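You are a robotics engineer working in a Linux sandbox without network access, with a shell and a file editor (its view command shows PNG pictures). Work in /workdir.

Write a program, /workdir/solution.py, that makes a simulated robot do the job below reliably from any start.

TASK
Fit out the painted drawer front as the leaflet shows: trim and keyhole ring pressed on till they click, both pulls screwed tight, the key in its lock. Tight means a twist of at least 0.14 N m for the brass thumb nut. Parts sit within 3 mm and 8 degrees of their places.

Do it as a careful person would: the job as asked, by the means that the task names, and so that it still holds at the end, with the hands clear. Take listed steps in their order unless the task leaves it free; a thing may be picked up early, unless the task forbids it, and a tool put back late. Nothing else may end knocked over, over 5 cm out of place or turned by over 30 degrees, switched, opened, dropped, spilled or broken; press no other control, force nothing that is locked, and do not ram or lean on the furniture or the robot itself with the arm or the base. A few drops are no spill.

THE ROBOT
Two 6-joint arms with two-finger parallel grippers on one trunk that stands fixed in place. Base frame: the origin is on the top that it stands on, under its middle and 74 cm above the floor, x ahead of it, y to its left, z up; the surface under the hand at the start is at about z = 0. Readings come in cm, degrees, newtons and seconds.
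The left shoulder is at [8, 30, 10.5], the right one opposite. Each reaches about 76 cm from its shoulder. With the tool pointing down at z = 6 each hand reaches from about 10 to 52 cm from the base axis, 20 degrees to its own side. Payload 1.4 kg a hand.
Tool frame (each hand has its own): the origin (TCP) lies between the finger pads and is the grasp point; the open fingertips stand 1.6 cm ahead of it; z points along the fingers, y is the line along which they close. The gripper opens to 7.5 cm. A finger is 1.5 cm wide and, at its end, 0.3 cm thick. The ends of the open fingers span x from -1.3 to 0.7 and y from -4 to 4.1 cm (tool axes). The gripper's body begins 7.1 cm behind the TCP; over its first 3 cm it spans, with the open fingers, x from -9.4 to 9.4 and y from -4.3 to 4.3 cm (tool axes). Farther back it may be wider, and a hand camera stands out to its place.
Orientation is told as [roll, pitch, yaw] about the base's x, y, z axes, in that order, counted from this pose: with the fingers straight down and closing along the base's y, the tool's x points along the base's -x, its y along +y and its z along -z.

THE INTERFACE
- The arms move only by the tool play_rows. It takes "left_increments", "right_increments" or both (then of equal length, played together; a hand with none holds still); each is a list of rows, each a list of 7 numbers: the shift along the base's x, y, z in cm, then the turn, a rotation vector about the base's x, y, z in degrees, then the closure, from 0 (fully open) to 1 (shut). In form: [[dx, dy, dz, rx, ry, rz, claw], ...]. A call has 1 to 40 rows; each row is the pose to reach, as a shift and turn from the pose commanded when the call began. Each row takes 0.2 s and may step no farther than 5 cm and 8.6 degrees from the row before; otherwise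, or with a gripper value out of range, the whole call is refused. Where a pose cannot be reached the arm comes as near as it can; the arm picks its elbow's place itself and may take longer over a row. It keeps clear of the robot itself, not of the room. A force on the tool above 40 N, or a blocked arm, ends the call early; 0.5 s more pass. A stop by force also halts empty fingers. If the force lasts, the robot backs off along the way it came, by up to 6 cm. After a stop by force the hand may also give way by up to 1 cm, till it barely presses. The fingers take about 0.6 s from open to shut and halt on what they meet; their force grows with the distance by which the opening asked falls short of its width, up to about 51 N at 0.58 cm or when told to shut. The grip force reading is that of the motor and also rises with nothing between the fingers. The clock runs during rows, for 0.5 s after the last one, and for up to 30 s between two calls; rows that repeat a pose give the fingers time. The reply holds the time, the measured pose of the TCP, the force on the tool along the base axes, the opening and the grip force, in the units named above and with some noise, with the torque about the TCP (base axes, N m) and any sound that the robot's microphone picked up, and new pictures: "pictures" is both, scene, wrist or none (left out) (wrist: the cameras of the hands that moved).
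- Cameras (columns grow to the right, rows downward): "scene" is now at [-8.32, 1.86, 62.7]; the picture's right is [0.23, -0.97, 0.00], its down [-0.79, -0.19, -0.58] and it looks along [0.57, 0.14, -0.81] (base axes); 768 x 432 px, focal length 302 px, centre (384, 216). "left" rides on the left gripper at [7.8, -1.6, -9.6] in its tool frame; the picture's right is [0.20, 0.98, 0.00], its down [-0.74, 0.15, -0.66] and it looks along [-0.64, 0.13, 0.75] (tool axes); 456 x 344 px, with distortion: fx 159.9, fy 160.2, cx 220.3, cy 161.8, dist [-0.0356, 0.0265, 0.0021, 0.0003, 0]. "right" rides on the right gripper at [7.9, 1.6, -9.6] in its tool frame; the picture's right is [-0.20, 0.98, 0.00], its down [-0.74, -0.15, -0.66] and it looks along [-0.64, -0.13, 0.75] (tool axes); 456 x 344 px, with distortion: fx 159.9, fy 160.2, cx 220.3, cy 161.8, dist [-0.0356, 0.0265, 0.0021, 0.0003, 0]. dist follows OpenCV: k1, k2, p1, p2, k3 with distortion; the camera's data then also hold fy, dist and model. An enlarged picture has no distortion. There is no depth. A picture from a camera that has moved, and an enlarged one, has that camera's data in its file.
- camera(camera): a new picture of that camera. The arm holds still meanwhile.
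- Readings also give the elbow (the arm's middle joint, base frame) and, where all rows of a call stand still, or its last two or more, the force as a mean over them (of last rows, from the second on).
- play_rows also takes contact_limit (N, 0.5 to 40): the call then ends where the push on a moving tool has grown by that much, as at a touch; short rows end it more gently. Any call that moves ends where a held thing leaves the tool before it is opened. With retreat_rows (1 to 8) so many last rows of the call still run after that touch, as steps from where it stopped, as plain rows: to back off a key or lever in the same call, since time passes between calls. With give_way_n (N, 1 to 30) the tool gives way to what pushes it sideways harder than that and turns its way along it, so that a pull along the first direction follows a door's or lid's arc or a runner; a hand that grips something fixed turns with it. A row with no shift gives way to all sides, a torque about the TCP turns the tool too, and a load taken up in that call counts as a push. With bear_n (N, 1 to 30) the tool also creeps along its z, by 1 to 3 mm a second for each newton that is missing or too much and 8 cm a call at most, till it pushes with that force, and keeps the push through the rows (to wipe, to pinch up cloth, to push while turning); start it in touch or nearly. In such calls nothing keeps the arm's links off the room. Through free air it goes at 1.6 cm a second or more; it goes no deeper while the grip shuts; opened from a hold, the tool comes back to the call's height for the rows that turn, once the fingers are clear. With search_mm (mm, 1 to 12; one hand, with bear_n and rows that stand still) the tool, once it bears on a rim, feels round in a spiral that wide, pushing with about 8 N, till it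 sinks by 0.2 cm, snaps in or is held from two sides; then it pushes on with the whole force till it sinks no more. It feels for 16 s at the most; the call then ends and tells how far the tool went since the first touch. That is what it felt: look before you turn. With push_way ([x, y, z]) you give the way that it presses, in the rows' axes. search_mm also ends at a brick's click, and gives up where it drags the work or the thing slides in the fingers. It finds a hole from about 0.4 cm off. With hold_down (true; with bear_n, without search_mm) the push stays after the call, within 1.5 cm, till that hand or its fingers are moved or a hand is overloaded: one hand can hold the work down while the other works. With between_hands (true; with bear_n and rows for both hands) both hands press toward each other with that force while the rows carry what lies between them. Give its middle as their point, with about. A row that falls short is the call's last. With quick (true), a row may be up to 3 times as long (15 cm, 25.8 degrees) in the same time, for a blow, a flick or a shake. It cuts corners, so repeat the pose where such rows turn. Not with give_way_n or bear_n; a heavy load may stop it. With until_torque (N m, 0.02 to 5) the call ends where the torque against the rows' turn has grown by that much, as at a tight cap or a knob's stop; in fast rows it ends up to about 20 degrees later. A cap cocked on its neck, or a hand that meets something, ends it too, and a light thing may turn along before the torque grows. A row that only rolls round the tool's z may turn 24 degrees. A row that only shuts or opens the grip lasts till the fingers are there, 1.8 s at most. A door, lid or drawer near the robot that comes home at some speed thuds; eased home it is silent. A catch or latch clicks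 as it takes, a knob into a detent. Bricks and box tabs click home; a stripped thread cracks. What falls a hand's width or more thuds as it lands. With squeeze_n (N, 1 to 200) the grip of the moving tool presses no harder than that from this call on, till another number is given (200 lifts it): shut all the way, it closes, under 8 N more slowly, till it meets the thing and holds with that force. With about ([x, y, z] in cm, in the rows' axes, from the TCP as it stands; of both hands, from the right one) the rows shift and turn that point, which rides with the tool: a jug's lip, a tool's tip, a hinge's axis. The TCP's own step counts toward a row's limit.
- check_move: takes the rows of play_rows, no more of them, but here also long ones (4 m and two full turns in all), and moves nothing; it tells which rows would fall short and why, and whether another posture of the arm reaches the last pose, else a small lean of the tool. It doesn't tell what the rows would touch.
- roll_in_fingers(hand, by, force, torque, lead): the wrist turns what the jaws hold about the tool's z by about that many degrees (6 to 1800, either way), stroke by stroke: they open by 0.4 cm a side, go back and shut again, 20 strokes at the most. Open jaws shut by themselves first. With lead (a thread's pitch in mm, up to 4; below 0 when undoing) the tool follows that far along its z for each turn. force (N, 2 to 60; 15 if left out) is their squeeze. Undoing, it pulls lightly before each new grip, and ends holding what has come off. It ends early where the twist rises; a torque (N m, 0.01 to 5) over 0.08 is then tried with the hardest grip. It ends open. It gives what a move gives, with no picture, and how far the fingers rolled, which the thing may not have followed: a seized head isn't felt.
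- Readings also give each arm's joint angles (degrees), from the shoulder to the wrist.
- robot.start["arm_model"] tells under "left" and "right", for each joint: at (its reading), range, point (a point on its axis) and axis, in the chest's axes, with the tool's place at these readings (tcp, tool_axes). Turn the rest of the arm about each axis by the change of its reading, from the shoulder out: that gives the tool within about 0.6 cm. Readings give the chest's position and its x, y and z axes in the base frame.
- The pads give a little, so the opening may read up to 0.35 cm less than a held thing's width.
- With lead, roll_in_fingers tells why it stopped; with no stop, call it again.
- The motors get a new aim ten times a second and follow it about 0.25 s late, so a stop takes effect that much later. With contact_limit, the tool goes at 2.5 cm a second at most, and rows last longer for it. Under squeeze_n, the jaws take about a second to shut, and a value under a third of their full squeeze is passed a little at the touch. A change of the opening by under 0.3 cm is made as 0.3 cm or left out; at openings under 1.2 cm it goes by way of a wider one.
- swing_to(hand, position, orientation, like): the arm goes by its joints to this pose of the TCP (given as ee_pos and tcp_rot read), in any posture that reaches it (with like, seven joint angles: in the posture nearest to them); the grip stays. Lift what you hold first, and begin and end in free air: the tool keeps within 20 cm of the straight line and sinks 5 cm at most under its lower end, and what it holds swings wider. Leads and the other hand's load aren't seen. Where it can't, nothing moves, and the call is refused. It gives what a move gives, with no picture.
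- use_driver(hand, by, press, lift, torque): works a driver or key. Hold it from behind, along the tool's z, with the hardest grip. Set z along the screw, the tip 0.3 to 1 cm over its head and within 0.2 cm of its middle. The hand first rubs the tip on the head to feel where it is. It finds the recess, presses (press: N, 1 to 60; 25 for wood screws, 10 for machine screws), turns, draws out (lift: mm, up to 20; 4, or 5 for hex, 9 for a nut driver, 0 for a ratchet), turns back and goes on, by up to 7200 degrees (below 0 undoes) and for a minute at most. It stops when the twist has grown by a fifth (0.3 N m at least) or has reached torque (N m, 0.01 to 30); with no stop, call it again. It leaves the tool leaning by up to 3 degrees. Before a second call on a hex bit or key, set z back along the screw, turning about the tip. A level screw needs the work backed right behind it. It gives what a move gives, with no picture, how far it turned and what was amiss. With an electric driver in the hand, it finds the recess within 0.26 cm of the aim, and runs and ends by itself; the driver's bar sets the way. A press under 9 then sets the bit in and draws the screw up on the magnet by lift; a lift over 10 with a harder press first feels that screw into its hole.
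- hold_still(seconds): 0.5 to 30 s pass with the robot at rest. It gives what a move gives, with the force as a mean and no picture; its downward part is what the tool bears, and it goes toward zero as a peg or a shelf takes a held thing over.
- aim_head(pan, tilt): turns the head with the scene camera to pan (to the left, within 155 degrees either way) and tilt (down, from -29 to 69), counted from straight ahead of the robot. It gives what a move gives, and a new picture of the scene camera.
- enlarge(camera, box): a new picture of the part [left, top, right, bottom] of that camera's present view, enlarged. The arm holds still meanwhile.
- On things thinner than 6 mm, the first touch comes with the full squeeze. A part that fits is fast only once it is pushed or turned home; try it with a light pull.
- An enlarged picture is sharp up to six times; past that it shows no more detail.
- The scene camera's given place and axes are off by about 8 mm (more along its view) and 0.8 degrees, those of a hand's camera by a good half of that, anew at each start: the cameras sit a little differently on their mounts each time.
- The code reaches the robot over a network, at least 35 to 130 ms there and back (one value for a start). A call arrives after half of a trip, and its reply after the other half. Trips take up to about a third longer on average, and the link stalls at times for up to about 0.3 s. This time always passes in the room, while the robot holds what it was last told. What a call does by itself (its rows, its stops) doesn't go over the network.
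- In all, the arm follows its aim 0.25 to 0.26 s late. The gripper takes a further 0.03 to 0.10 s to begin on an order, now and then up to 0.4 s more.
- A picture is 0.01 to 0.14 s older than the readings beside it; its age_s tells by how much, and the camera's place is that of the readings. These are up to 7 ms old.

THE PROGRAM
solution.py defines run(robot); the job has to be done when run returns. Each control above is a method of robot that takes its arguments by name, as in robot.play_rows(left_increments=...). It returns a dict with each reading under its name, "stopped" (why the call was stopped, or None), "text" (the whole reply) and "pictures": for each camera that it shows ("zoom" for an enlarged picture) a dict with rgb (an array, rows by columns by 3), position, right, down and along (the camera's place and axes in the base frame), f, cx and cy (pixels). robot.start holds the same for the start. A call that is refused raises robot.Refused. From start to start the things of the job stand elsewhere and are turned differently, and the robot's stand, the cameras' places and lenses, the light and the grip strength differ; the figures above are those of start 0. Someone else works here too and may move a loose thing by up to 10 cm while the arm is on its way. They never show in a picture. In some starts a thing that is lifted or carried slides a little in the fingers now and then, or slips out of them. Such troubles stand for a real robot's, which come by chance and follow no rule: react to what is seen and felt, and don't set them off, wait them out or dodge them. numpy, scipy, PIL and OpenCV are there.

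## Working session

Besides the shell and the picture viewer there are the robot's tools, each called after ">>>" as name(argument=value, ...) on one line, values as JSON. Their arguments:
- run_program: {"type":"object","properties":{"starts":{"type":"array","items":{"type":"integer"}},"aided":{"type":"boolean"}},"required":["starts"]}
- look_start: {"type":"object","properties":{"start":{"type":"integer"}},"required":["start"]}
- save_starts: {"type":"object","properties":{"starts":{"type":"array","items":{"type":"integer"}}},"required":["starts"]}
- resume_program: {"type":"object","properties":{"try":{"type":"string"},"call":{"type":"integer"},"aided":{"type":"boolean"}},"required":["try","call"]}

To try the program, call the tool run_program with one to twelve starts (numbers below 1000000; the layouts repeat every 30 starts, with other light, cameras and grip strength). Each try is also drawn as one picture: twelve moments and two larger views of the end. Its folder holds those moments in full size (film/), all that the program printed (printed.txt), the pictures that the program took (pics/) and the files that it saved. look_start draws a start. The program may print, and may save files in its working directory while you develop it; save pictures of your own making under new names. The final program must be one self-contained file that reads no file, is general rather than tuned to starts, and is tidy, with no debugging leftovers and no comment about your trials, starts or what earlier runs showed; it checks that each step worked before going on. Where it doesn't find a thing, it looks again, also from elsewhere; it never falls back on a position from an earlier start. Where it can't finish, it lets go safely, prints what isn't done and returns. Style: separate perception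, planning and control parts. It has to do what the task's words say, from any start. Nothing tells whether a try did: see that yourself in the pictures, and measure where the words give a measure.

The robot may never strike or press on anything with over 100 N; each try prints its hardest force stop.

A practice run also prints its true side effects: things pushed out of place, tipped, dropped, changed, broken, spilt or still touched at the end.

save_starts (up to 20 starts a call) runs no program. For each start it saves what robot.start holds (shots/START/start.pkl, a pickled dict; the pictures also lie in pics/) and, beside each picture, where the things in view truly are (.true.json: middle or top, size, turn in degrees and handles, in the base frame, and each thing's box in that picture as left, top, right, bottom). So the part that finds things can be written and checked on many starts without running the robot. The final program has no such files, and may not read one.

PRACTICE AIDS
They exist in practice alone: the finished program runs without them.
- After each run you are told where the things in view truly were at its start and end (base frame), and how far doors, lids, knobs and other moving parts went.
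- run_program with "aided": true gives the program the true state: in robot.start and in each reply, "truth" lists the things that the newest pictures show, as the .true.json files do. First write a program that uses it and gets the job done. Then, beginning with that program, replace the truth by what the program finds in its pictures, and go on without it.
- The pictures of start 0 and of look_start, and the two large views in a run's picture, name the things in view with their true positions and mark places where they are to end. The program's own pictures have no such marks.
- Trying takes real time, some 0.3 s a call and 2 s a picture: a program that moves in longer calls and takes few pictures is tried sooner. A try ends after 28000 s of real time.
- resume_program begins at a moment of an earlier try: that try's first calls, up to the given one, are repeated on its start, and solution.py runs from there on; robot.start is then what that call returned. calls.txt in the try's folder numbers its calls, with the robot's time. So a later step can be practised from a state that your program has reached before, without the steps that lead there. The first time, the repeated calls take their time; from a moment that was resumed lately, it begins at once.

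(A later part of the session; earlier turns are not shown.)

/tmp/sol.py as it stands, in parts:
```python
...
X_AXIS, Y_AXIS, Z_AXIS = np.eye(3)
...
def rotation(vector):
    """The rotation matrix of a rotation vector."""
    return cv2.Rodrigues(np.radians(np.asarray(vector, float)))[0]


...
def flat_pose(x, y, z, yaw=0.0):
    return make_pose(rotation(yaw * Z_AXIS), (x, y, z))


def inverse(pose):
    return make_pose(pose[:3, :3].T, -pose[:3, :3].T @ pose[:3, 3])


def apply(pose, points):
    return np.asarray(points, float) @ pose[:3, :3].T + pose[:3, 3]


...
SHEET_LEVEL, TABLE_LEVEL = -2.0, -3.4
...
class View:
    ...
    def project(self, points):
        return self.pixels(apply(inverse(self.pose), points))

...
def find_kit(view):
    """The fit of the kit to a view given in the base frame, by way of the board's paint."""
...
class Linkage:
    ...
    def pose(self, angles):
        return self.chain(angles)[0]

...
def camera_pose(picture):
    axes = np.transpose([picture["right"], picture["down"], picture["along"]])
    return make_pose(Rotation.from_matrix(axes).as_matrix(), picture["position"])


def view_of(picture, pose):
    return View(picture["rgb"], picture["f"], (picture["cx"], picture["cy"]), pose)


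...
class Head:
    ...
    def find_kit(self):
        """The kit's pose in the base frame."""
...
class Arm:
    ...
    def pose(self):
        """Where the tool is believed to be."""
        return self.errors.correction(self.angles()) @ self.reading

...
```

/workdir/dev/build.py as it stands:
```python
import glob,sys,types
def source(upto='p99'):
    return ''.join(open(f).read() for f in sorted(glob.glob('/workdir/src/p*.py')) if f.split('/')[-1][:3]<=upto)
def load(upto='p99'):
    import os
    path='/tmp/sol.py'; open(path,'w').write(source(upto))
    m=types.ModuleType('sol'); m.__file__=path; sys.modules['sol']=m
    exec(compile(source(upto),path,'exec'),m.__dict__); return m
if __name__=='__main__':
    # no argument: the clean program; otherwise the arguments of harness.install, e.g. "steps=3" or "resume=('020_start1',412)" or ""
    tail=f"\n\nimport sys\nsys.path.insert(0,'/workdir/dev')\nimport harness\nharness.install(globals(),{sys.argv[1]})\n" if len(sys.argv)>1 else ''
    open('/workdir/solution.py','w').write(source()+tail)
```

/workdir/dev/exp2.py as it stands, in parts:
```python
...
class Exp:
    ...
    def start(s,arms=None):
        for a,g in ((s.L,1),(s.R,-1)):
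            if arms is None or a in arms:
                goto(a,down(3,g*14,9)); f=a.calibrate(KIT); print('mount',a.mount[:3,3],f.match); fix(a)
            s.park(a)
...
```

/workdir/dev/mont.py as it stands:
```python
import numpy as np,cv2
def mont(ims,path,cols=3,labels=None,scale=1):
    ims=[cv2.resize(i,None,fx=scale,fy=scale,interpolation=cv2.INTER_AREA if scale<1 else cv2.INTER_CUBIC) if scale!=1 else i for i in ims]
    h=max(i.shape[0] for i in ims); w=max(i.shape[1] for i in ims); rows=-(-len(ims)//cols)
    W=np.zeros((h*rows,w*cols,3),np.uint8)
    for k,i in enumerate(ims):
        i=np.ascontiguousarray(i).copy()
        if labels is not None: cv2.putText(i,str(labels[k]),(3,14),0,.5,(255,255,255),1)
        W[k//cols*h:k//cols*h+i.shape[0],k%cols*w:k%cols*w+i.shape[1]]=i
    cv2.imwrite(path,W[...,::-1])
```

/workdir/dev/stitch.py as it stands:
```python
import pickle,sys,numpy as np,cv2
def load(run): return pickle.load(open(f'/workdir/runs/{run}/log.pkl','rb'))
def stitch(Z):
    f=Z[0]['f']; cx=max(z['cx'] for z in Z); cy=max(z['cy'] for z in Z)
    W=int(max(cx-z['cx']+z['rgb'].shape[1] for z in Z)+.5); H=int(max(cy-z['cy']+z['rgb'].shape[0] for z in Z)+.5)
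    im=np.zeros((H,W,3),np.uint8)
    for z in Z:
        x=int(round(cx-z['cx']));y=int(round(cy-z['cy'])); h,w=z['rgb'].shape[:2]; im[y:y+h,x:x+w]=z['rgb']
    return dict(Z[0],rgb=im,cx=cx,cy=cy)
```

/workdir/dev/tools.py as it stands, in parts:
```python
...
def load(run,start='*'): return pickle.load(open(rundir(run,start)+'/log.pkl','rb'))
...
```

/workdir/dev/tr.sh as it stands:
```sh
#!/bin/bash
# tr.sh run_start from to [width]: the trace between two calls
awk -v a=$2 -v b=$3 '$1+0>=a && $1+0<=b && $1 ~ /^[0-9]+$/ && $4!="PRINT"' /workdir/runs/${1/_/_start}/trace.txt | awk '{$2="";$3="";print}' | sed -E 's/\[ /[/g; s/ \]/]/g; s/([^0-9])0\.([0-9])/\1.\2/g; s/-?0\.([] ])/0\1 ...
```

View /workdir/pics/o.png

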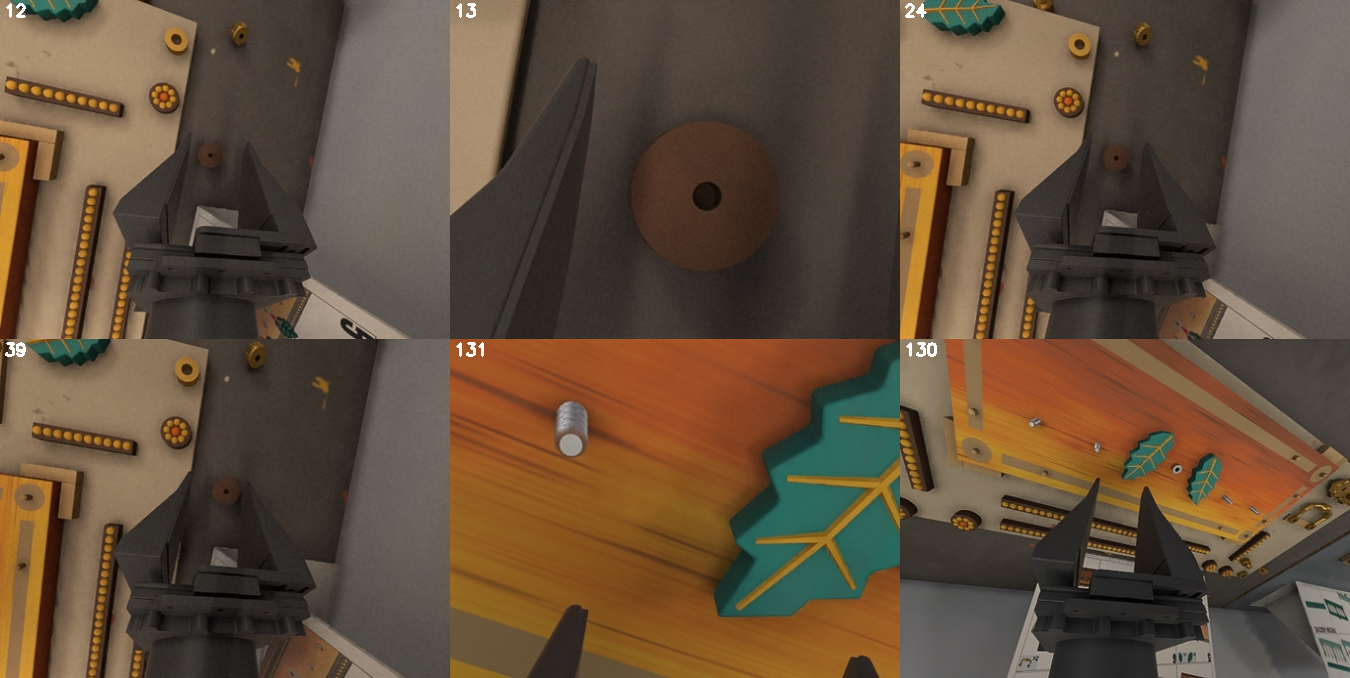

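```bash
cd /workdir && python3 - <<'E'
import sys; sys.path.insert(0,'dev')
import cv2,numpy as np
a=cv2.imread('runs/019_start11/film.png'); print(a.shape)
import glob; print(sorted(glob.glob('runs/019_start11/film/*')))
ims=[cv2.imread(f'shots/{s}/pics/000_scene.png') for s in (11,2,5,6)]
cv2.imwrite('pics/o.png',np.vstack([np.hstack(ims[:2]),np.hstack(ims[2:])]))
E
```

```text
(1000, 1280, 3)
['runs/019_start11/film/00_0s.png', 'runs/019_start11/film/01_41s.png', 'runs/019_start11/film/02_68s.png', 'runs/019_start11/film/03_107s.png', 'runs/019_start11/film/04_175s.png', 'runs/019_start11/film/05_224s.png', 'runs/019_start11/film/06_317s.png', 'runs/019_start11/film/07_399s.png', 'runs/019_start11/film/08_551s.png', 'runs/019_start11/film/09_739s.png', 'runs/019_start11/film/10_831s.png', 'runs/019_start11/film/11_942s.png']
```

View /workdir/pics/o.png

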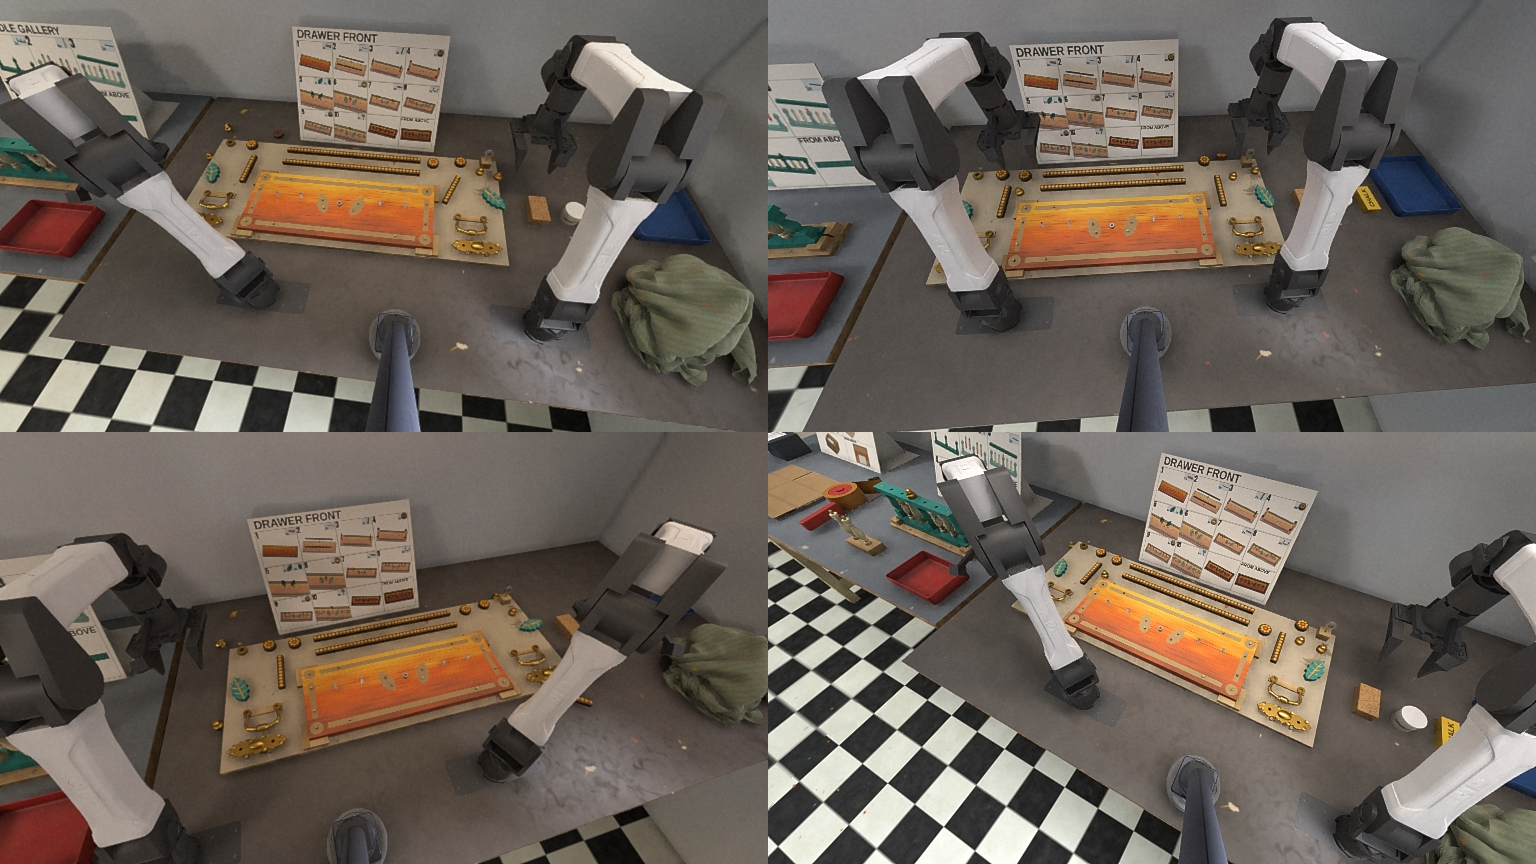

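```bash
cd /workdir && cat > dev/t.py <<'E'
import sys; sys.path.insert(0,'/workdir/dev')
from tools import *
from scipy.optimize import least_squares
for s in range(20):
    st=pickle.load(open(f'shots/{s}/start.pkl','rb')); p=st['pictures']['scene']
    v=view_of(p,camera_pose(p)); f=find_kit(v); v.pose=inverse(f.pose)@v.pose
    g=cv2.GaussianBlur(v.rgb.min(axis=2),(0,0),.6)
    seeds=v.project(np.array([(31,y,10) for y in np.arange(-8,8,.3)])).astype(int); lv=np.percentile(g[seeds[:,1],seeds[:,0]],85)
    m=(g>.85*lv).astype('u1'); m=cv2.morphologyEx(m,cv2.MORPH_CLOSE,np.ones((3,3)))
    n,lab=cv2.connectedComponents(m); l=np.bincount(lab[seeds[:,1],seeds[:,0]],minlength=n); l[0]=0
    h=cv2.convexHull(np.argwhere(lab==l.argmax())[:,::-1].astype('f4')); q=cv2.approxPolyDP(h,5,True)[:,0]+.5
    if len(q)!=4: print(s,len(q)); continue
    q=q[np.argsort(q[:,1])]; t=q[:2][np.argsort(q[:2,0])]; b=q[2:][np.argsort(q[2:,0])]
    def res(a):
        x,y,yaw,W,H,ln=a; T=flat_pose(x,y,TABLE_LEVEL+.2,yaw); up=rotation(ln*Y_AXIS)@Z_AXIS*H
        return (v.project(apply(T,[(0,W/2,0),(0,-W/2,0),up+(0,W/2,0),up+(0,-W/2,0)]))-np.vstack([b,t])).ravel()
    r=least_squares(res,[27,0,0,40,30,20]); print(s,f.pose[:2,3].round(0),r.x.round(1),np.abs(r.fun).max().round(1))
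E
python3 dev/t.py
```

```text
0 [29.  2.] [25.7 -0.1  0.9 41.9 29.6 28.1] 0.7
1 5
2 6
3 5
4 [29. 21.] [26.6  9.   0.7 41.7 29.5 30.9] 0.8
5 8
6 5
7 6
8 [29.  1.] [25.7 -4.6  2.4 41.7 29.8 29.1] 0.1
9 5
10 [25. 12.] [26.1  0.1 -0.1 42.1 29.4 29.2] 0.3
11 [29. 17.] [26.8 -2.6 -0.5 42.  29.4 28.9] 1.2
12 [31.  2.] [25.1  1.4  2.  42.1 25.4 29.1] 2.5
13 6
14 [28.  1.] [24.9  0.2 -0.1 41.9 30.  29.2] 0.2
15 [30.  3.] [25.3  1.4  1.3 42.2 29.7 28.3] 1.0
16 [30. 11.] [26.5  0.4  2.6 42.  29.1 28.7] 1.5
17 5
18 6
19 [29. 16.] [27.  -8.3 -0.3 42.3 28.9 30.1] 2.6
```

```bash
cd /workdir && f() { sed -E 's/loc\[[^]]*\] //' | grep -v 'BACK\|HEARD' | cut -c1-${1:-150}; }; dev/tr.sh 019_3 200 212 200 | f | head -7; echo; dev/tr.sh 019_5 48 104 200 | f | grep -v 'watch' | head -22; echo; dev/tr.sh 019_6 346 390 200 | f | head -24
```

```text
200 measure m.83 -> bail [1.59 -13.51 .5] y-0 t0 q.57 d [-.01 -.01 0 .02 -.29 -.29]
200 ===== thumb nut cpu 21 rss 200
200 plan thumb nut [8.92 32.73 -2.1] y-139 t1 q.93 left cost 4.5 take [8.88 32.67 -.45] y56 l1 -> seat [1.6 16.7 1.1] y0 t0 [1.55 16.7 2.75] y0 l0 .2s
201 travel right [-3.96 -60.19 17.2] y-43 l22 miss [.33 .1 .27] 6s
202 travel left [8.88 32.91 4.59] y56 l1 miss [-.15 .17 .17] 2s
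204 measure m.94 -> thumb nut [8.92 32.73 -2.1] y-139 t1 q.00 d [0 0 0 0 0 0]
204 survey:

48 measure m.92 -> back plate [1.65 13.44 -.06] y-179 t1 q.89 d [.05 -.06 -.06 -.32 .65 .52]
48 ===== back plate cpu 9 rss 199
49 travel left [-1.74 68.46 17.19] y40 l20 miss [.01 -.22 .04] 6s
56 overview m.92 [1332 978]
56 survey:
56 search_near [17. 41. -2.]
57 travel left [14.83 41.07 10.74] y0 l12 miss [-.16 .08 .09] 5s
58 look m.98
62 survey:
62 search_near [17. -41. -2.]
63 travel left [-1.76 68.88 16.97] y41 l20 miss [.22 .1 -.09] 4s
64 travel right [3.14 -14.06 9.18] y-0 l1 miss [.14 -.06 .18] 2s
65 calibrate right [8.02 1.86 -10.13] m.92
66 look m.90
67 travel right [13.22 -38.83 9.4] y-30 l20 miss [-.17 .14 .01] 3s
68 look m.94
72 survey:
72 search_near [2. 42. -2.]
73 travel right [-3.32 -31.88 17.11] y-44 l26 miss [.22 -.34 -.13] 3s
74 travel left [2.32 41.91 10.3] y-29 l2 miss [.11 -.01 .19] 3s
75 look m.63
79 survey:

346 measure m.82 -> keyhole ring [.41 -.01 -.02] y-61 t0 q.93 d [.01 -.01 -.02 -.17 .23 -1.2]
346 ===== key cpu 31 rss 219
346 plan key [20.3 -38.5 -2.] y0 t0 q.72 right cost 10.9 take [20.3 -39.18 3.4] y90 l38 -> seat [.4 0 -1.2] y0 t0 [.4 -.68 4.2] y90 l38 .9s
347 travel left [-3.77 27.51 17.68] y43 l27 miss [.26 -.27 .01] 6s
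348 travel right [20.37 -39.35 8.72] y90 l37 miss [-.14 -.27 .38] 5s
350 measure m.81 -> key [20.25 -38.74 -1.92] y0 t2 q.71 d [-.05 -.24 .08 -2. .57 .48]
350 survey:
350 plan key [20.25 -38.74 -1.92] y0 t2 q.71 right cost 8.3 take [20.31 -39.23 3.51] y90 l36 -> seat [.4 0 -1.2] y0 t0 [.4 -.68 4.2] y90 l38 .0s
353 measure m.75 -> key [20.26 -38.77 -1.92] y0 t2 q.67 d [.01 -.03 0 .06 -.2 -.04]
357 set_gap .00 [20.38 -39.3 3.2] y90 l35 F[0 -.3 .4] M[.01 0 0] gap.44 g58.7 s[-.01 .03 .01]
360 watch m.75 dH [.03 .07 -.07 1.34 .45 .91] m.96
361 travel right [.27 -1.17 7.25] y89 l34 miss [.04 -.04 -.59] 6s
363 watch m.89 dH [-.01 -.03 .05 .76 .43 .05] m.66 err [-.13 -.68 3.24 -1.54 1.17 .49]
366 watch m.88 dH [.01 -.04 0 -.08 -.13 -.25] m.64 err [.05 -.09 2.5 .3 -.15 -.34]
369 watch m.89 dH [.01 .04 .01 .59 -.11 -.07] m.73 err [.07 .23 3.09 1.34 -.57 -.3]
372 watch m.88 dH [-.03 -.51 .03 -5.68 -.09 -.93] m.62 err [-.03 -.45 2.28 -5.62 -.16 -.98]
375 watch m.86 dH [-.07 -.7 .23 -6.12 1.29 .01] m.63 err [-.25 -.88 2.37 -7.1 1.52 .05]
378 watch m.84 dH [.05 .46 -.18 .9 -.56 .22] m.69 err [-.21 -.4 2.05 -.81 -.19 -.1]
381 watch m.84 dH [.01 .18 -.02 .46 -.07 .22] m.63 err [.02 .28 2.33 .82 -.22 .11]
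384 watch m.85 dH [.04 .39 .15 2.62 -.22 .06] m.69 err [.19 1.25 2.84 4.44 -.65 .52]
387 watch m.85 dH [-.02 .02 .05 1.44 .91 -.01] m.74 err [.08 .22 2.64 2.23 .95 .11]
389 travel right [20.39 -39.49 5.69] y92 l39 miss [-.15 -.06 -.37] 4s
```

```bash
cd /workdir; wc -l src/*.py
```

```text
    13 src/p00_head.py
    94 src/p10_geometry.py
    98 src/p20_shapes.py
   151 src/p25_kit.py
    87 src/p27_parts.py
   114 src/p28_bench.py
   303 src/p30_vision.py
   216 src/p35_finding.py
    90 src/p50_kinematics.py
    74 src/p55_errors.py
   258 src/p60_planning.py
    93 src/p65_link.py
   169 src/p70_arm.py
   337 src/p80_hand.py
   159 src/p90_job.py
  2256 total
```

```bash
cd /workdir; cat src/p00*.py src/p10*.py src/p25*.py src/p27*.py src/p28*.py
```

```text
"""Fits out a painted drawer front with two arms, in the order of its leaflet.

Lengths are in cm, angles in degrees, forces in newtons. A pose is a 4 x 4 matrix.
"""
import functools
import itertools
import re
from dataclasses import dataclass

import cv2
import numpy as np
from scipy.spatial.transform import Rotation


# ======================================================================================
# Geometry
# ======================================================================================

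X_AXIS, Y_AXIS, Z_AXIS = np.eye(3)
FINGERS_DOWN = np.diag([-1.0, 1.0, -1.0])


def unit(vector):
    vector = np.asarray(vector, float)
    return vector / max(np.linalg.norm(vector), 1e-12)


def rotation(vector):
    """The rotation matrix of a rotation vector."""
    return cv2.Rodrigues(np.radians(np.asarray(vector, float)))[0]


def rotation_vector(matrix):
    return np.degrees(Rotation.from_matrix(matrix).as_rotvec())


def make_pose(axes=np.eye(3), position=(0, 0, 0)):
    pose = np.eye(4)
    pose[:3, :3], pose[:3, 3] = axes, position
    return pose


def flat_pose(x, y, z, yaw=0.0):
    return make_pose(rotation(yaw * Z_AXIS), (x, y, z))


def inverse(pose):
    return make_pose(pose[:3, :3].T, -pose[:3, :3].T @ pose[:3, 3])


def apply(pose, points):
    return np.asarray(points, float) @ pose[:3, :3].T + pose[:3, 3]


def carry_points(poses, points):
    """The points, given in the frame of each of the poses."""
    return points @ np.swapaxes(poses[..., :3, :3], -1, -2) + poses[..., None, :3, 3]


def nudged(pose, step):
    """The pose shifted by step[:3] and turned about its own origin by step[3:] (outer axes)."""
    return make_pose(rotation(step[3:]) @ pose[:3, :3], pose[:3, 3] + step[:3])


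def shifted(pose, shift):
    return make_pose(pose[:3, :3], pose[:3, 3] + shift)


def raised(pose, height):
    return shifted(pose, height * Z_AXIS)


def turned_about(pose, centre, turn):
    """The pose, turned about the upright line through the centre."""
    return flat_pose(*centre, turn) @ shifted(pose, -centre)


def turns_of(pose, count):
    """The pose, turned about its own z in so many equal steps."""
    return np.array([pose @ flat_pose(0, 0, 0, 360 * index / count) for index in range(count)])


def step_between(start, end):
    """The step for which nudged(start, step) is end."""
    return np.r_[end[:3, 3] - start[:3, 3], rotation_vector(end[:3, :3] @ start[:3, :3].T)]


def yaw_of(pose):
    return np.degrees(np.arctan2(pose[1, 0], pose[0, 0]))


def tilt_of(pose):
    return np.degrees(np.arccos(np.clip(pose[2, 2], -1, 1)))


def turn_onto(source, target):
    """The smallest rotation that takes one direction into another."""
    axis = np.cross(source, target)
    return rotation(unit(axis) * np.degrees(np.arctan2(np.linalg.norm(axis), source @ target)))


def carried_to(lever):
    """The matrix that turns a body's small step at one point into its step at a point a lever away."""
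    matrix = np.eye(6)
    matrix[:3, 3:] = np.radians(np.cross(np.eye(3), lever)).T
    return matrix



# ======================================================================================
# Models: the kit, its parts and the gripper
# The kit frame has its origin on the middle of the board's top, x away from the robot, y to its left.
# ======================================================================================

SHEET_LEVEL, TABLE_LEVEL = -2.0, -3.4
SHEET_OUTLINE, BOARD_OUTLINE = rectangle(16.44, 41.93, (5.78, 0)), rectangle(8.95, 23.94)
SIGNS = (1, -1)
LONG_SEAT_X, SHORT_SEAT_Y, LONG_PEG, SHORT_PEG = 7.1, 22.1, 15.0, 3.0
STUD_X, STUD_YS, STUD_HEIGHT = 1.6, (10.3, 16.7), 1.75
BARREL, BARREL_HEIGHT, LOCK_DEPTH = (0.4, 0.0), 0.8, 2.0
PEG_HEIGHT = 0.69
LEAF_SEAT = (0.555, 4.42)
LEAF_PEGS = ((1.3, 4.7), (-1.1, 3.8))
LEAF_OUTLINE = np.c_[
    [3.59, 2.12, 1.89, 0.81, 0.30, -0.59, -1.20, -1.90, -2.41, -3.19,
     -3.49, -2.27, -1.32, -0.80, 0.18, 0.81, 1.49, 2.11, 2.50, 3.00],
    [1.72, 1.54, 2.11, 1.65, 2.12, 1.45, 1.71, 0.85, 0.92, -0.14,
     -1.35, -2.04, -1.65, -2.12, -1.46, -1.72, -0.86, -0.91, 0.04, 0.25]]
PLATE_QUARTER = np.array([(1.4, 0.6), (1.7, 1.42), (1.2, 2.2), (1.68, 3.12), (1.19, 4.0), (1.29, 4.71), (0.58, 5.42)])
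PLATE_THICKNESS, EYE_THICKNESS, EYE_SPACING = 0.5, 0.6, 3.2
KEY_BOW, KEY_HOLDER = 4.6, (20.3, -38.5)


def peg(centre):
    return (lathe([(0.3, 0), (0.3, PEG_HEIGHT - 0.11)], "peg", centre, 20)
            + lathe([(0.3, PEG_HEIGHT - 0.11), (0.2, PEG_HEIGHT)], "peg_top", centre, 20))


def board_pieces():
    pieces = prism(BOARD_OUTLINE, SHEET_LEVEL, 0, "paint", "paint_side", weight=0)[:-1]
    pieces += face(BOARD_OUTLINE, 0, "paint", weight=0.3)
    pegs = []
    for s in SIGNS:
        pieces += face(rectangle(0.63, 19.73, (s * LONG_SEAT_X, 0)), 0, "bare")
        pieces += face(rectangle(4.73, 0.63, (0, s * SHORT_SEAT_Y)), 0, "bare")
        pieces += face((0.87 * LEAF_OUTLINE + [0.5, 4.445]) * [1, s], 0, "bare")
        pegs += [(x, s * y) for x, y in LEAF_PEGS]
        for t in SIGNS:
            pieces += face(circle(1.405, (s * LONG_SEAT_X, t * SHORT_SEAT_Y)), 0, "bare")
            pegs += [(s * LONG_SEAT_X, t * SHORT_SEAT_Y), (s * LONG_SEAT_X, t * LONG_PEG),
                     (s * SHORT_PEG, t * SHORT_SEAT_Y)]
        for y in STUD_YS:
            pieces += lathe([(0.3, 0), (0.3, STUD_HEIGHT - 0.23), (0.2, STUD_HEIGHT)], "steel", (STUD_X, s * y), 20)
    pieces += [piece for centre in pegs for piece in peg(centre)]
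    pieces += lathe([(0.584, 0), (0.584, BARREL_HEIGHT)], "barrel", BARREL)
    pieces += face(circle(0.584, BARREL), BARREL_HEIGHT, "bright_steel") + face(circle(0.29, BARREL), BARREL_HEIGHT, "hole")
    return pieces


def block(half_x, half_y, centre, height, weight=0.0):
    return prism(rectangle(half_x, half_y, centre), SHEET_LEVEL, SHEET_LEVEL + height, "block", "block_side", weight=weight)


def sheet_pieces():
    """The plywood sheet with the jig round the board and the rests of the pulls and the key."""
    pieces = prism(SHEET_OUTLINE, TABLE_LEVEL, SHEET_LEVEL, "sheet", "ply_edge", weight=0)[:-1]
    pieces += face(SHEET_OUTLINE, SHEET_LEVEL, "sheet", weight=0.5)
    for s in SIGNS:
        pieces += block(0.8, 4.29, (1.1, s * 33.5), 0.45, 0.3)
        for t in SIGNS:
            pieces += block(0.6, 2.5, (s * 9.6, t * 21.5), 1.0) + block(2.5, 0.6, (s * 6.5, t * 24.6), 1.0)
            pieces += block(2.08, 0.29, (-7.2, s * 34.5 + t * 2.2), 0.8)
    return pieces + block(1.4, 1.4, KEY_HOLDER, 2.0, 0.5)


def moulding_pieces(length):
    pieces = prism(rectangle(0.785, length / 2 - 0.02), 0, 1.03, "walnut", "walnut_side")
    for y in np.linspace(-1, 1, length) * (length / 2 - 0.595):
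        pieces += bead(0.437, 1.14, 0.22, "gold", (0, y))
    return pieces


def disc(radius, height, side, end):
    return face(circle(radius), 0, end, -1) + lathe([(radius, 0), (radius, height)], side) + face(circle(radius), height, end)


def washer(radius, bore, height, side, end):
    return disc(radius, height, side, end) + face(circle(bore), height, "bore") + face(circle(bore), 0, "bore", -1)


def rosette_pieces():
    pieces = disc(1.69, 1.07, "walnut_side", "walnut") + bead(0.48, 1.24, 0.24, "orange")
    return pieces + [piece for centre in circle(0.983, count=8) for piece in bead(0.368, 1.24, 0.18, "gold", centre)]


def leaf_pieces(side):
    return prism(LEAF_OUTLINE * [1, side], 0, 1.11, "teal", "teal_side")


def plate_pieces():
    half = np.vstack([[(1.89, 0)], PLATE_QUARTER, [(0, 6)], PLATE_QUARTER[::-1] * [-1, 1]])
    pieces = prism(np.vstack([half, -half]), 0, 0.47, "brass_face", "brass")
    for s in SIGNS:
        hole = circle(0.355, (0, s * EYE_SPACING))
        pieces += face(hole, 0.47, "bore") + face(hole, 0, "bore", -1)
    boss = lathe([(0.9, 0.47), (0.9, 1.15), (0.5, 1.4)], "brass_face")[0]
    return pieces + [Piece(boss.points * [1, 1.6, 1], boss.material, None, boss.level, 0)]


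def bail_pieces():
    arm = np.array([(-0.7, 3.2, 0.3, 0.27), (-1.57, 3.29, 0.3, 0.28), (-2.71, 3.61, 0.3, 0.37), (-3.8, 3.1, 0.3, 0.465),
                    (-4.16, 1.95, 0.3, 0.385), (-4.3, 1.16, 0.3, 0.385)])
    knuckle = lathe([(0.46, -1.17), (0.77, -0.68), (0.77, 0.68), (0.46, 1.17)], "brass")
    pieces = moved(knuckle, make_pose(rotation(90 * X_AXIS), (-4.3, 0, 0.3)))
    for s in SIGNS:
        eye = washer(0.85, 0.36, EYE_THICKNESS, "brass", "brass_face")
        pieces += tube(arm * [1, s, 1, 1], "brass") + moved(eye, flat_pose(0, s * EYE_SPACING, 0))
    return pieces


def nut_pieces():
    return (lathe([(1.135, 0.12), (1.135, 1.025)], "brass")
            + lathe([(0.795, 1.6), (0.605, 2.085)], "bore") + lathe([(0.605, 2.085), (0.12, 2.4)], "brass_face"))


def key_pieces():
    bow = moved(washer(1.185, 0.55, 0.48, "key", "key_face"), make_pose(rotation(90 * Y_AXIS), (-0.24, 0, KEY_BOW)))
    return lathe([(0.12, 0), (0.228, 0.15), (0.228, KEY_BOW - 1.18)], "key") + bow


KIT = Shape(sheet_pieces() + board_pieces())

OPEN_GAP, FINGERTIP = 7.5, 1.45
FINGER_TIP = [(0.62, 0, 1.38), (0.57, 0.294, 1.38), (-0.51, 0, 1.385), (-0.51, 0.294, 1.385)]
FINGER_WAIST = [(-0.03, 0, -1.33), (0.61, 0.769, -1.34), (-1.77, 0, -0.04), (-1.77, 0.615, -0.04)]
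FINGER_ROOT = [(-0.73, 0.271, -4.94), (0.665, 2.458, -5.41), (-5.39, 0.271, -3.92), (-5.39, 1.966, -3.92)]


def box_points(low, high):
    return np.array(list(itertools.product(*zip(low, high))), float)


def finger_pieces(gap):
    return [Piece((np.array(points) + [0, gap / 2, 0]) * [1, s, 1], "finger")
            for s in SIGNS for points in (FINGER_TIP + FINGER_WAIST, FINGER_WAIST + FINGER_ROOT)]


def limbs_shape(limbs):
    """Rods round limbs, given as (start, end, radius), that only hide things."""
    rods = [piece for start, end, radius in limbs for piece in tube([(*start, radius), (*end, radius)], "finger")]
    return Shape(moved(rods, np.eye(4), 0))


def gripper_shape(gap):
    """The fingers, whose edges count, and the carriages and housing, which only hide things."""
    reach = gap / 2 + 2.7
    boxes = [((-6.2, -reach, -7.5), (0.7, reach, -5.6)), ((-8, -5.2, -13), (0, 5.2, -7))]
    return Shape(finger_pieces(gap) + [Piece(box_points(*box), "finger", None, -8, 0) for box in boxes])


@dataclass(eq=False)
class Kind:
    """A kind of part. Its frame has its origin under it and z up, as it sits on the board."""
    name: str
    shape: Shape
    fixing: str            # "click", "lay", "screw" or "insert"
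    seats: list            # its places on the board
    holes: list            # where it goes over its pegs, studs or barrel
    entry: float           # the height above its seat at which it first meets them
    symmetry: int          # how many turns about z leave it looking the same
    pinches: list          # (middle of the pads, the tool's turns about z, width, cost); turn 0 closes along y
    floor: float = 0.25    # fingertips that come from above stay over this
    play: float = 1.4      # the fingers come opened this much wider than it is
    drop: float = 0.0      # it is let go this high above its seat
    rests: tuple = (0,)    # the tilts about y at which it may be found
    stops: tuple = (0,)    # the tilts at which it may be put down for a new grasp
    rights: float = 0.0    # let go at this tilt, it still falls back on its base

    @property
    def spins(self):
        """The turns about z that stand in for further pinches of a round part."""
        return self.symmetry if self.symmetry > 2 else 1


LEAST_QUALITY, SURE_QUALITY = 0.3, 0.72


@dataclass(eq=False)
class Part:
    kind: Kind
    pose: np.ndarray
    quality: float = 0.5   # how well a picture has shown it to lie so
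    evidence: float = 1.0  # how much of that picture it explains
    seat: np.ndarray = None

    def outline(self):
        return apply(self.pose, self.kind.shape.skin)

    def middle(self):
        return apply(self.pose, (self.kind.shape.low + self.kind.shape.high) / 2)


def across(width, z, places=(0,), pegs=np.inf):
    """Pinches across a long part, the dearer the farther they are from its middle."""
    return [((0, y, z), (90, -90), width, 0.4 * abs(y) + 6 * (y / pegs) ** 2) for y in places]


def mirrored(y):
    return [(0, s * y) for s in SIGNS]


PULL_Y = sum(STUD_YS) / 2
NUT_SEAT_Z = PLATE_THICKNESS + EYE_THICKNESS
LONG_MOULDING = Kind(
    "long moulding", Shape(moulding_pieces(40)), "click", [flat_pose(s * LONG_SEAT_X, 0, 0) for s in SIGNS],
    mirrored(LONG_PEG), PEG_HEIGHT, 2, across(1.56, 0.65, (0, 2, -2, 4, -4, 7, -7), LONG_PEG))
SHORT_MOULDING = Kind(
    "short moulding", Shape(moulding_pieces(10)), "click", [flat_pose(0, s * SHORT_SEAT_Y, 0, 90) for s in SIGNS],
    mirrored(SHORT_PEG), PEG_HEIGHT, 2, across(1.56, 0.65, (0, 1.5, -1.5, 3, -3), SHORT_PEG))
ROSETTE = Kind(
    "rosette", Shape(rosette_pieces()), "click",
    [flat_pose(s * LONG_SEAT_X, t * SHORT_SEAT_Y, 0) for s in SIGNS for t in SIGNS],
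    [(0, 0)], PEG_HEIGHT, 8, [((0, 0, 0.65), (0, 15, 30), 3.38, 0)], rests=(0, 37, 90, 180), stops=(0, 90), rights=45)
LEAVES = [Kind(
    name, Shape(leaf_pieces(s)), "click", [flat_pose(LEAF_SEAT[0], s * LEAF_SEAT[1], 0)],
    (np.array(LEAF_PEGS) - LEAF_SEAT) * [1, s], PEG_HEIGHT, 1, [((0, 0, 0.65), (s * 22, s * 22 + 180), 3.7, 0)])
    for name, s in (("left leaf", 1), ("right leaf", -1))]
RING = Kind(
    "keyhole ring", Shape(washer(1.3, 0.62, 0.9, "brass", "brass_face")), "click", [flat_pose(*BARREL, 0)],
    [(0, 0)], BARREL_HEIGHT, 24, [((0, 0, 0.6), (0,), 2.58, 0)], floor=0.2, rests=(0, 45, 90), rights=45)
PLATE = Kind(
    "back plate", Shape(plate_pieces()), "lay", [flat_pose(STUD_X, s * PULL_Y, 0) for s in SIGNS],
    mirrored(EYE_SPACING), STUD_HEIGHT, 2, across(3.8, 0.2), floor=-0.3, play=0.9, drop=0.55)
BAIL = Kind(
    "bail", Shape(bail_pieces()), "lay", [flat_pose(STUD_X, s * PULL_Y, PLATE_THICKNESS) for s in SIGNS],
    mirrored(EYE_SPACING), STUD_HEIGHT - PLATE_THICKNESS, 1, [((-4.3, 0, 0.3), (90, -90), 1.54, 0)], floor=-0.15, drop=0.15)
NUT = Kind(
    "thumb nut", Shape(nut_pieces()), "screw", [flat_pose(STUD_X, s * y, NUT_SEAT_Z) for s in SIGNS for y in STUD_YS],
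    [(0, 0)], STUD_HEIGHT - NUT_SEAT_Z, 24, [((0, 0, 0.6), (0,), 2.2, 0)], floor=0.2, drop=0.55,
    rests=(0, 90, 120), stops=(0, 90), rights=30)
KEY = Kind(
    "key", Shape(key_pieces()), "insert", [flat_pose(*BARREL, BARREL_HEIGHT - LOCK_DEPTH)], [(0, 0)], LOCK_DEPTH, 2,
    across(0.45, KEY_BOW) + [((x, 0, KEY_BOW), (0, 180), 2.4, 8) for x in (0.3, -0.3)], rests=(0, 90), stops=(90,))
KEY_IN_HOLDER = flat_pose(*KEY_HOLDER, SHEET_LEVEL)
LEAFLET_ORDER = [LONG_MOULDING, SHORT_MOULDING, ROSETTE, *LEAVES, RING, PLATE, BAIL, NUT, KEY]


class Relief:
    """The heights of things that stand on the table, on a grid."""
    CELL, CORNER, CELLS = 0.15, np.array([-36.0, -66.0]), (560, 880)

    def __init__(self, pieces=()):
        self.heights = np.full(self.CELLS, TABLE_LEVEL, np.float32)
        for piece in sorted(pieces, key=lambda piece: piece.points[:, 2].max()):
            cells = (((piece.points[:, :2] - self.CORNER) / self.CELL - 0.5)[:, ::-1] * 16).astype(np.int32)
            outline = cv2.convexHull(cells) if piece.normal is None else cells
            cv2.fillPoly(self.heights, [outline], float(piece.points[:, 2].max()), shift=4)
        self.widened = {}

    @classmethod
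    def places(cls):
        """The middle of each cell, on the table."""
        grid = (np.stack(np.indices(cls.CELLS, np.float32), axis=-1) + 0.5) * cls.CELL + cls.CORNER
        return np.dstack([grid, np.full(cls.CELLS, TABLE_LEVEL)])

    @classmethod
    def brush(cls, radius):
        size = 2 * int(round(radius / cls.CELL)) + 1
        return cv2.getStructuringElement(cv2.MORPH_ELLIPSE, (size, size))

    def height(self, points, margin=0.0):
        """The greatest height within the margin round each point; with a margin below zero, the least."""
        if margin not in self.widened:
            self.widened[margin] = (cv2.dilate if margin > 0 else cv2.erode)(self.heights, self.brush(abs(margin)))
        rows, columns = (np.clip(((points[..., axis] - self.CORNER[axis]) / self.CELL).astype(int), 0, self.CELLS[axis] - 1)
                         for axis in range(2))
        return self.widened[margin][rows, columns]

    def clearance(self, points, margin=0.0):
        """How far the lowest point of each set of points stays above things."""
        return (points[..., 2] - self.height(points, margin)).min(axis=-1)

    def unsunk(self, shape, pose):
        """The pose, raised where it has been measured a little too low."""
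        depth = -self.clearance(apply(pose, shape.skin), -0.3)
        return raised(pose, depth * (0 < depth < 0.45))

    def landings(self, shape, pose, way):
        """The poses, along the way through the given one, in which the shape comes to lie on something."""
        way = way / -way[2]
        poses = np.array([shifted(pose, way * depth) for depth in np.arange(-6, 6, 0.2)])
        rooms = self.clearance(carry_points(poses, shape.skin), -0.15)
        touches = np.flatnonzero((rooms[:-1] > 0) & (rooms[1:] <= 0))
        return [shifted(poses[index], way * min(rooms[index], 0.2)) for index in touches]

    def flat_spots(self, radius):
        """Places on and in front of the sheet where a disc of that radius would lie flat."""
        spots = np.array(list(itertools.product(np.arange(-18, 20), np.arange(-40, 41))))
        disc = np.vstack([circle(r, count=int(10 * r) + 1) for r in np.arange(radius, 0, -0.6)])
        heights = self.height(spots[:, None] + disc, 0.45)
        return np.c_[spots, heights[:, 0]][np.ptp(heights, axis=1) < 0.05]


class Bench:
    """What is known to be on the table."""

    def __init__(self):
        self.parts, self.refuted, self.made = [], [], {}
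        self.clutter = Relief()
        self.expect_key()

    def expect_key(self):
        """The key is hard to make out from afar, so it is looked for in its holder."""
        if not any(part.kind is KEY for part in self.parts):
            self.parts.append(Part(KEY, KEY_IN_HOLDER, SURE_QUALITY))

    def loose(self, kind=None):
        return [part for part in self.parts if part.seat is None and kind in (None, part.kind)]

    def free_seats(self, kind):
        return [seat for seat in kind.seats if not any(part.seat is seat for part in self.parts)]

    def refute(self, part):
        """Forgets a part that a closer look hasn't found, and distrusts its place."""
        self.parts = [other for other in self.parts if other is not part]
        self.refuted.append(part.pose[:3, 3])

    def revise(self, things, outdated):
        """Takes in newly seen things, each a list of the parts that it may be, the likeliest first.

        Each thing becomes one part at most, and of each kind no more are kept than the board has seats for.
        """
        things = things + [[part] for part in self.loose() if part not in outdated]
        options = []
        for index, thing in enumerate(things):
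            doubts = sum(np.linalg.norm(place - thing[0].pose[:3, 3]) < 2 for place in self.refuted)
            options += [(part.quality * (part.evidence / thing[0].evidence) ** 2 * 0.7 ** doubts, index, part) for part in thing]
        chosen = {}
        for merit, index, part in sorted(options, key=lambda option: -option[0]):
            room = len(self.free_seats(part.kind)) - sum(other.kind is part.kind for other in chosen.values())
            if index not in chosen and room > 0 and merit > LEAST_QUALITY:
                chosen[index] = part
        self.parts = [part for part in self.parts if part.seat is not None] + list(chosen.values())

    def remembered(self, make, parts):
        key = (make, *((part.kind.name, part.pose.tobytes(), part.seat is None) for part in parts))
        if key not in self.made:
            pieces = list(KIT.pieces)
            for part in parts:
                pieces += moved(part.kind.shape.pieces, part.pose, 0 if part.seat is None else 0.3)
            self.made = dict([*self.made.items()][-3:] + [(key, make(pieces))])
        return self.made[key]

    def scenery(self, without=()):
        """The kit and the parts as one shape, in which the edges of loose parts don't count."""
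        return self.remembered(Shape, [part for part in self.parts if part not in without])

    def relief(self, without=()):
        return self.remembered(Relief, [part for part in self.parts if part not in without])
```

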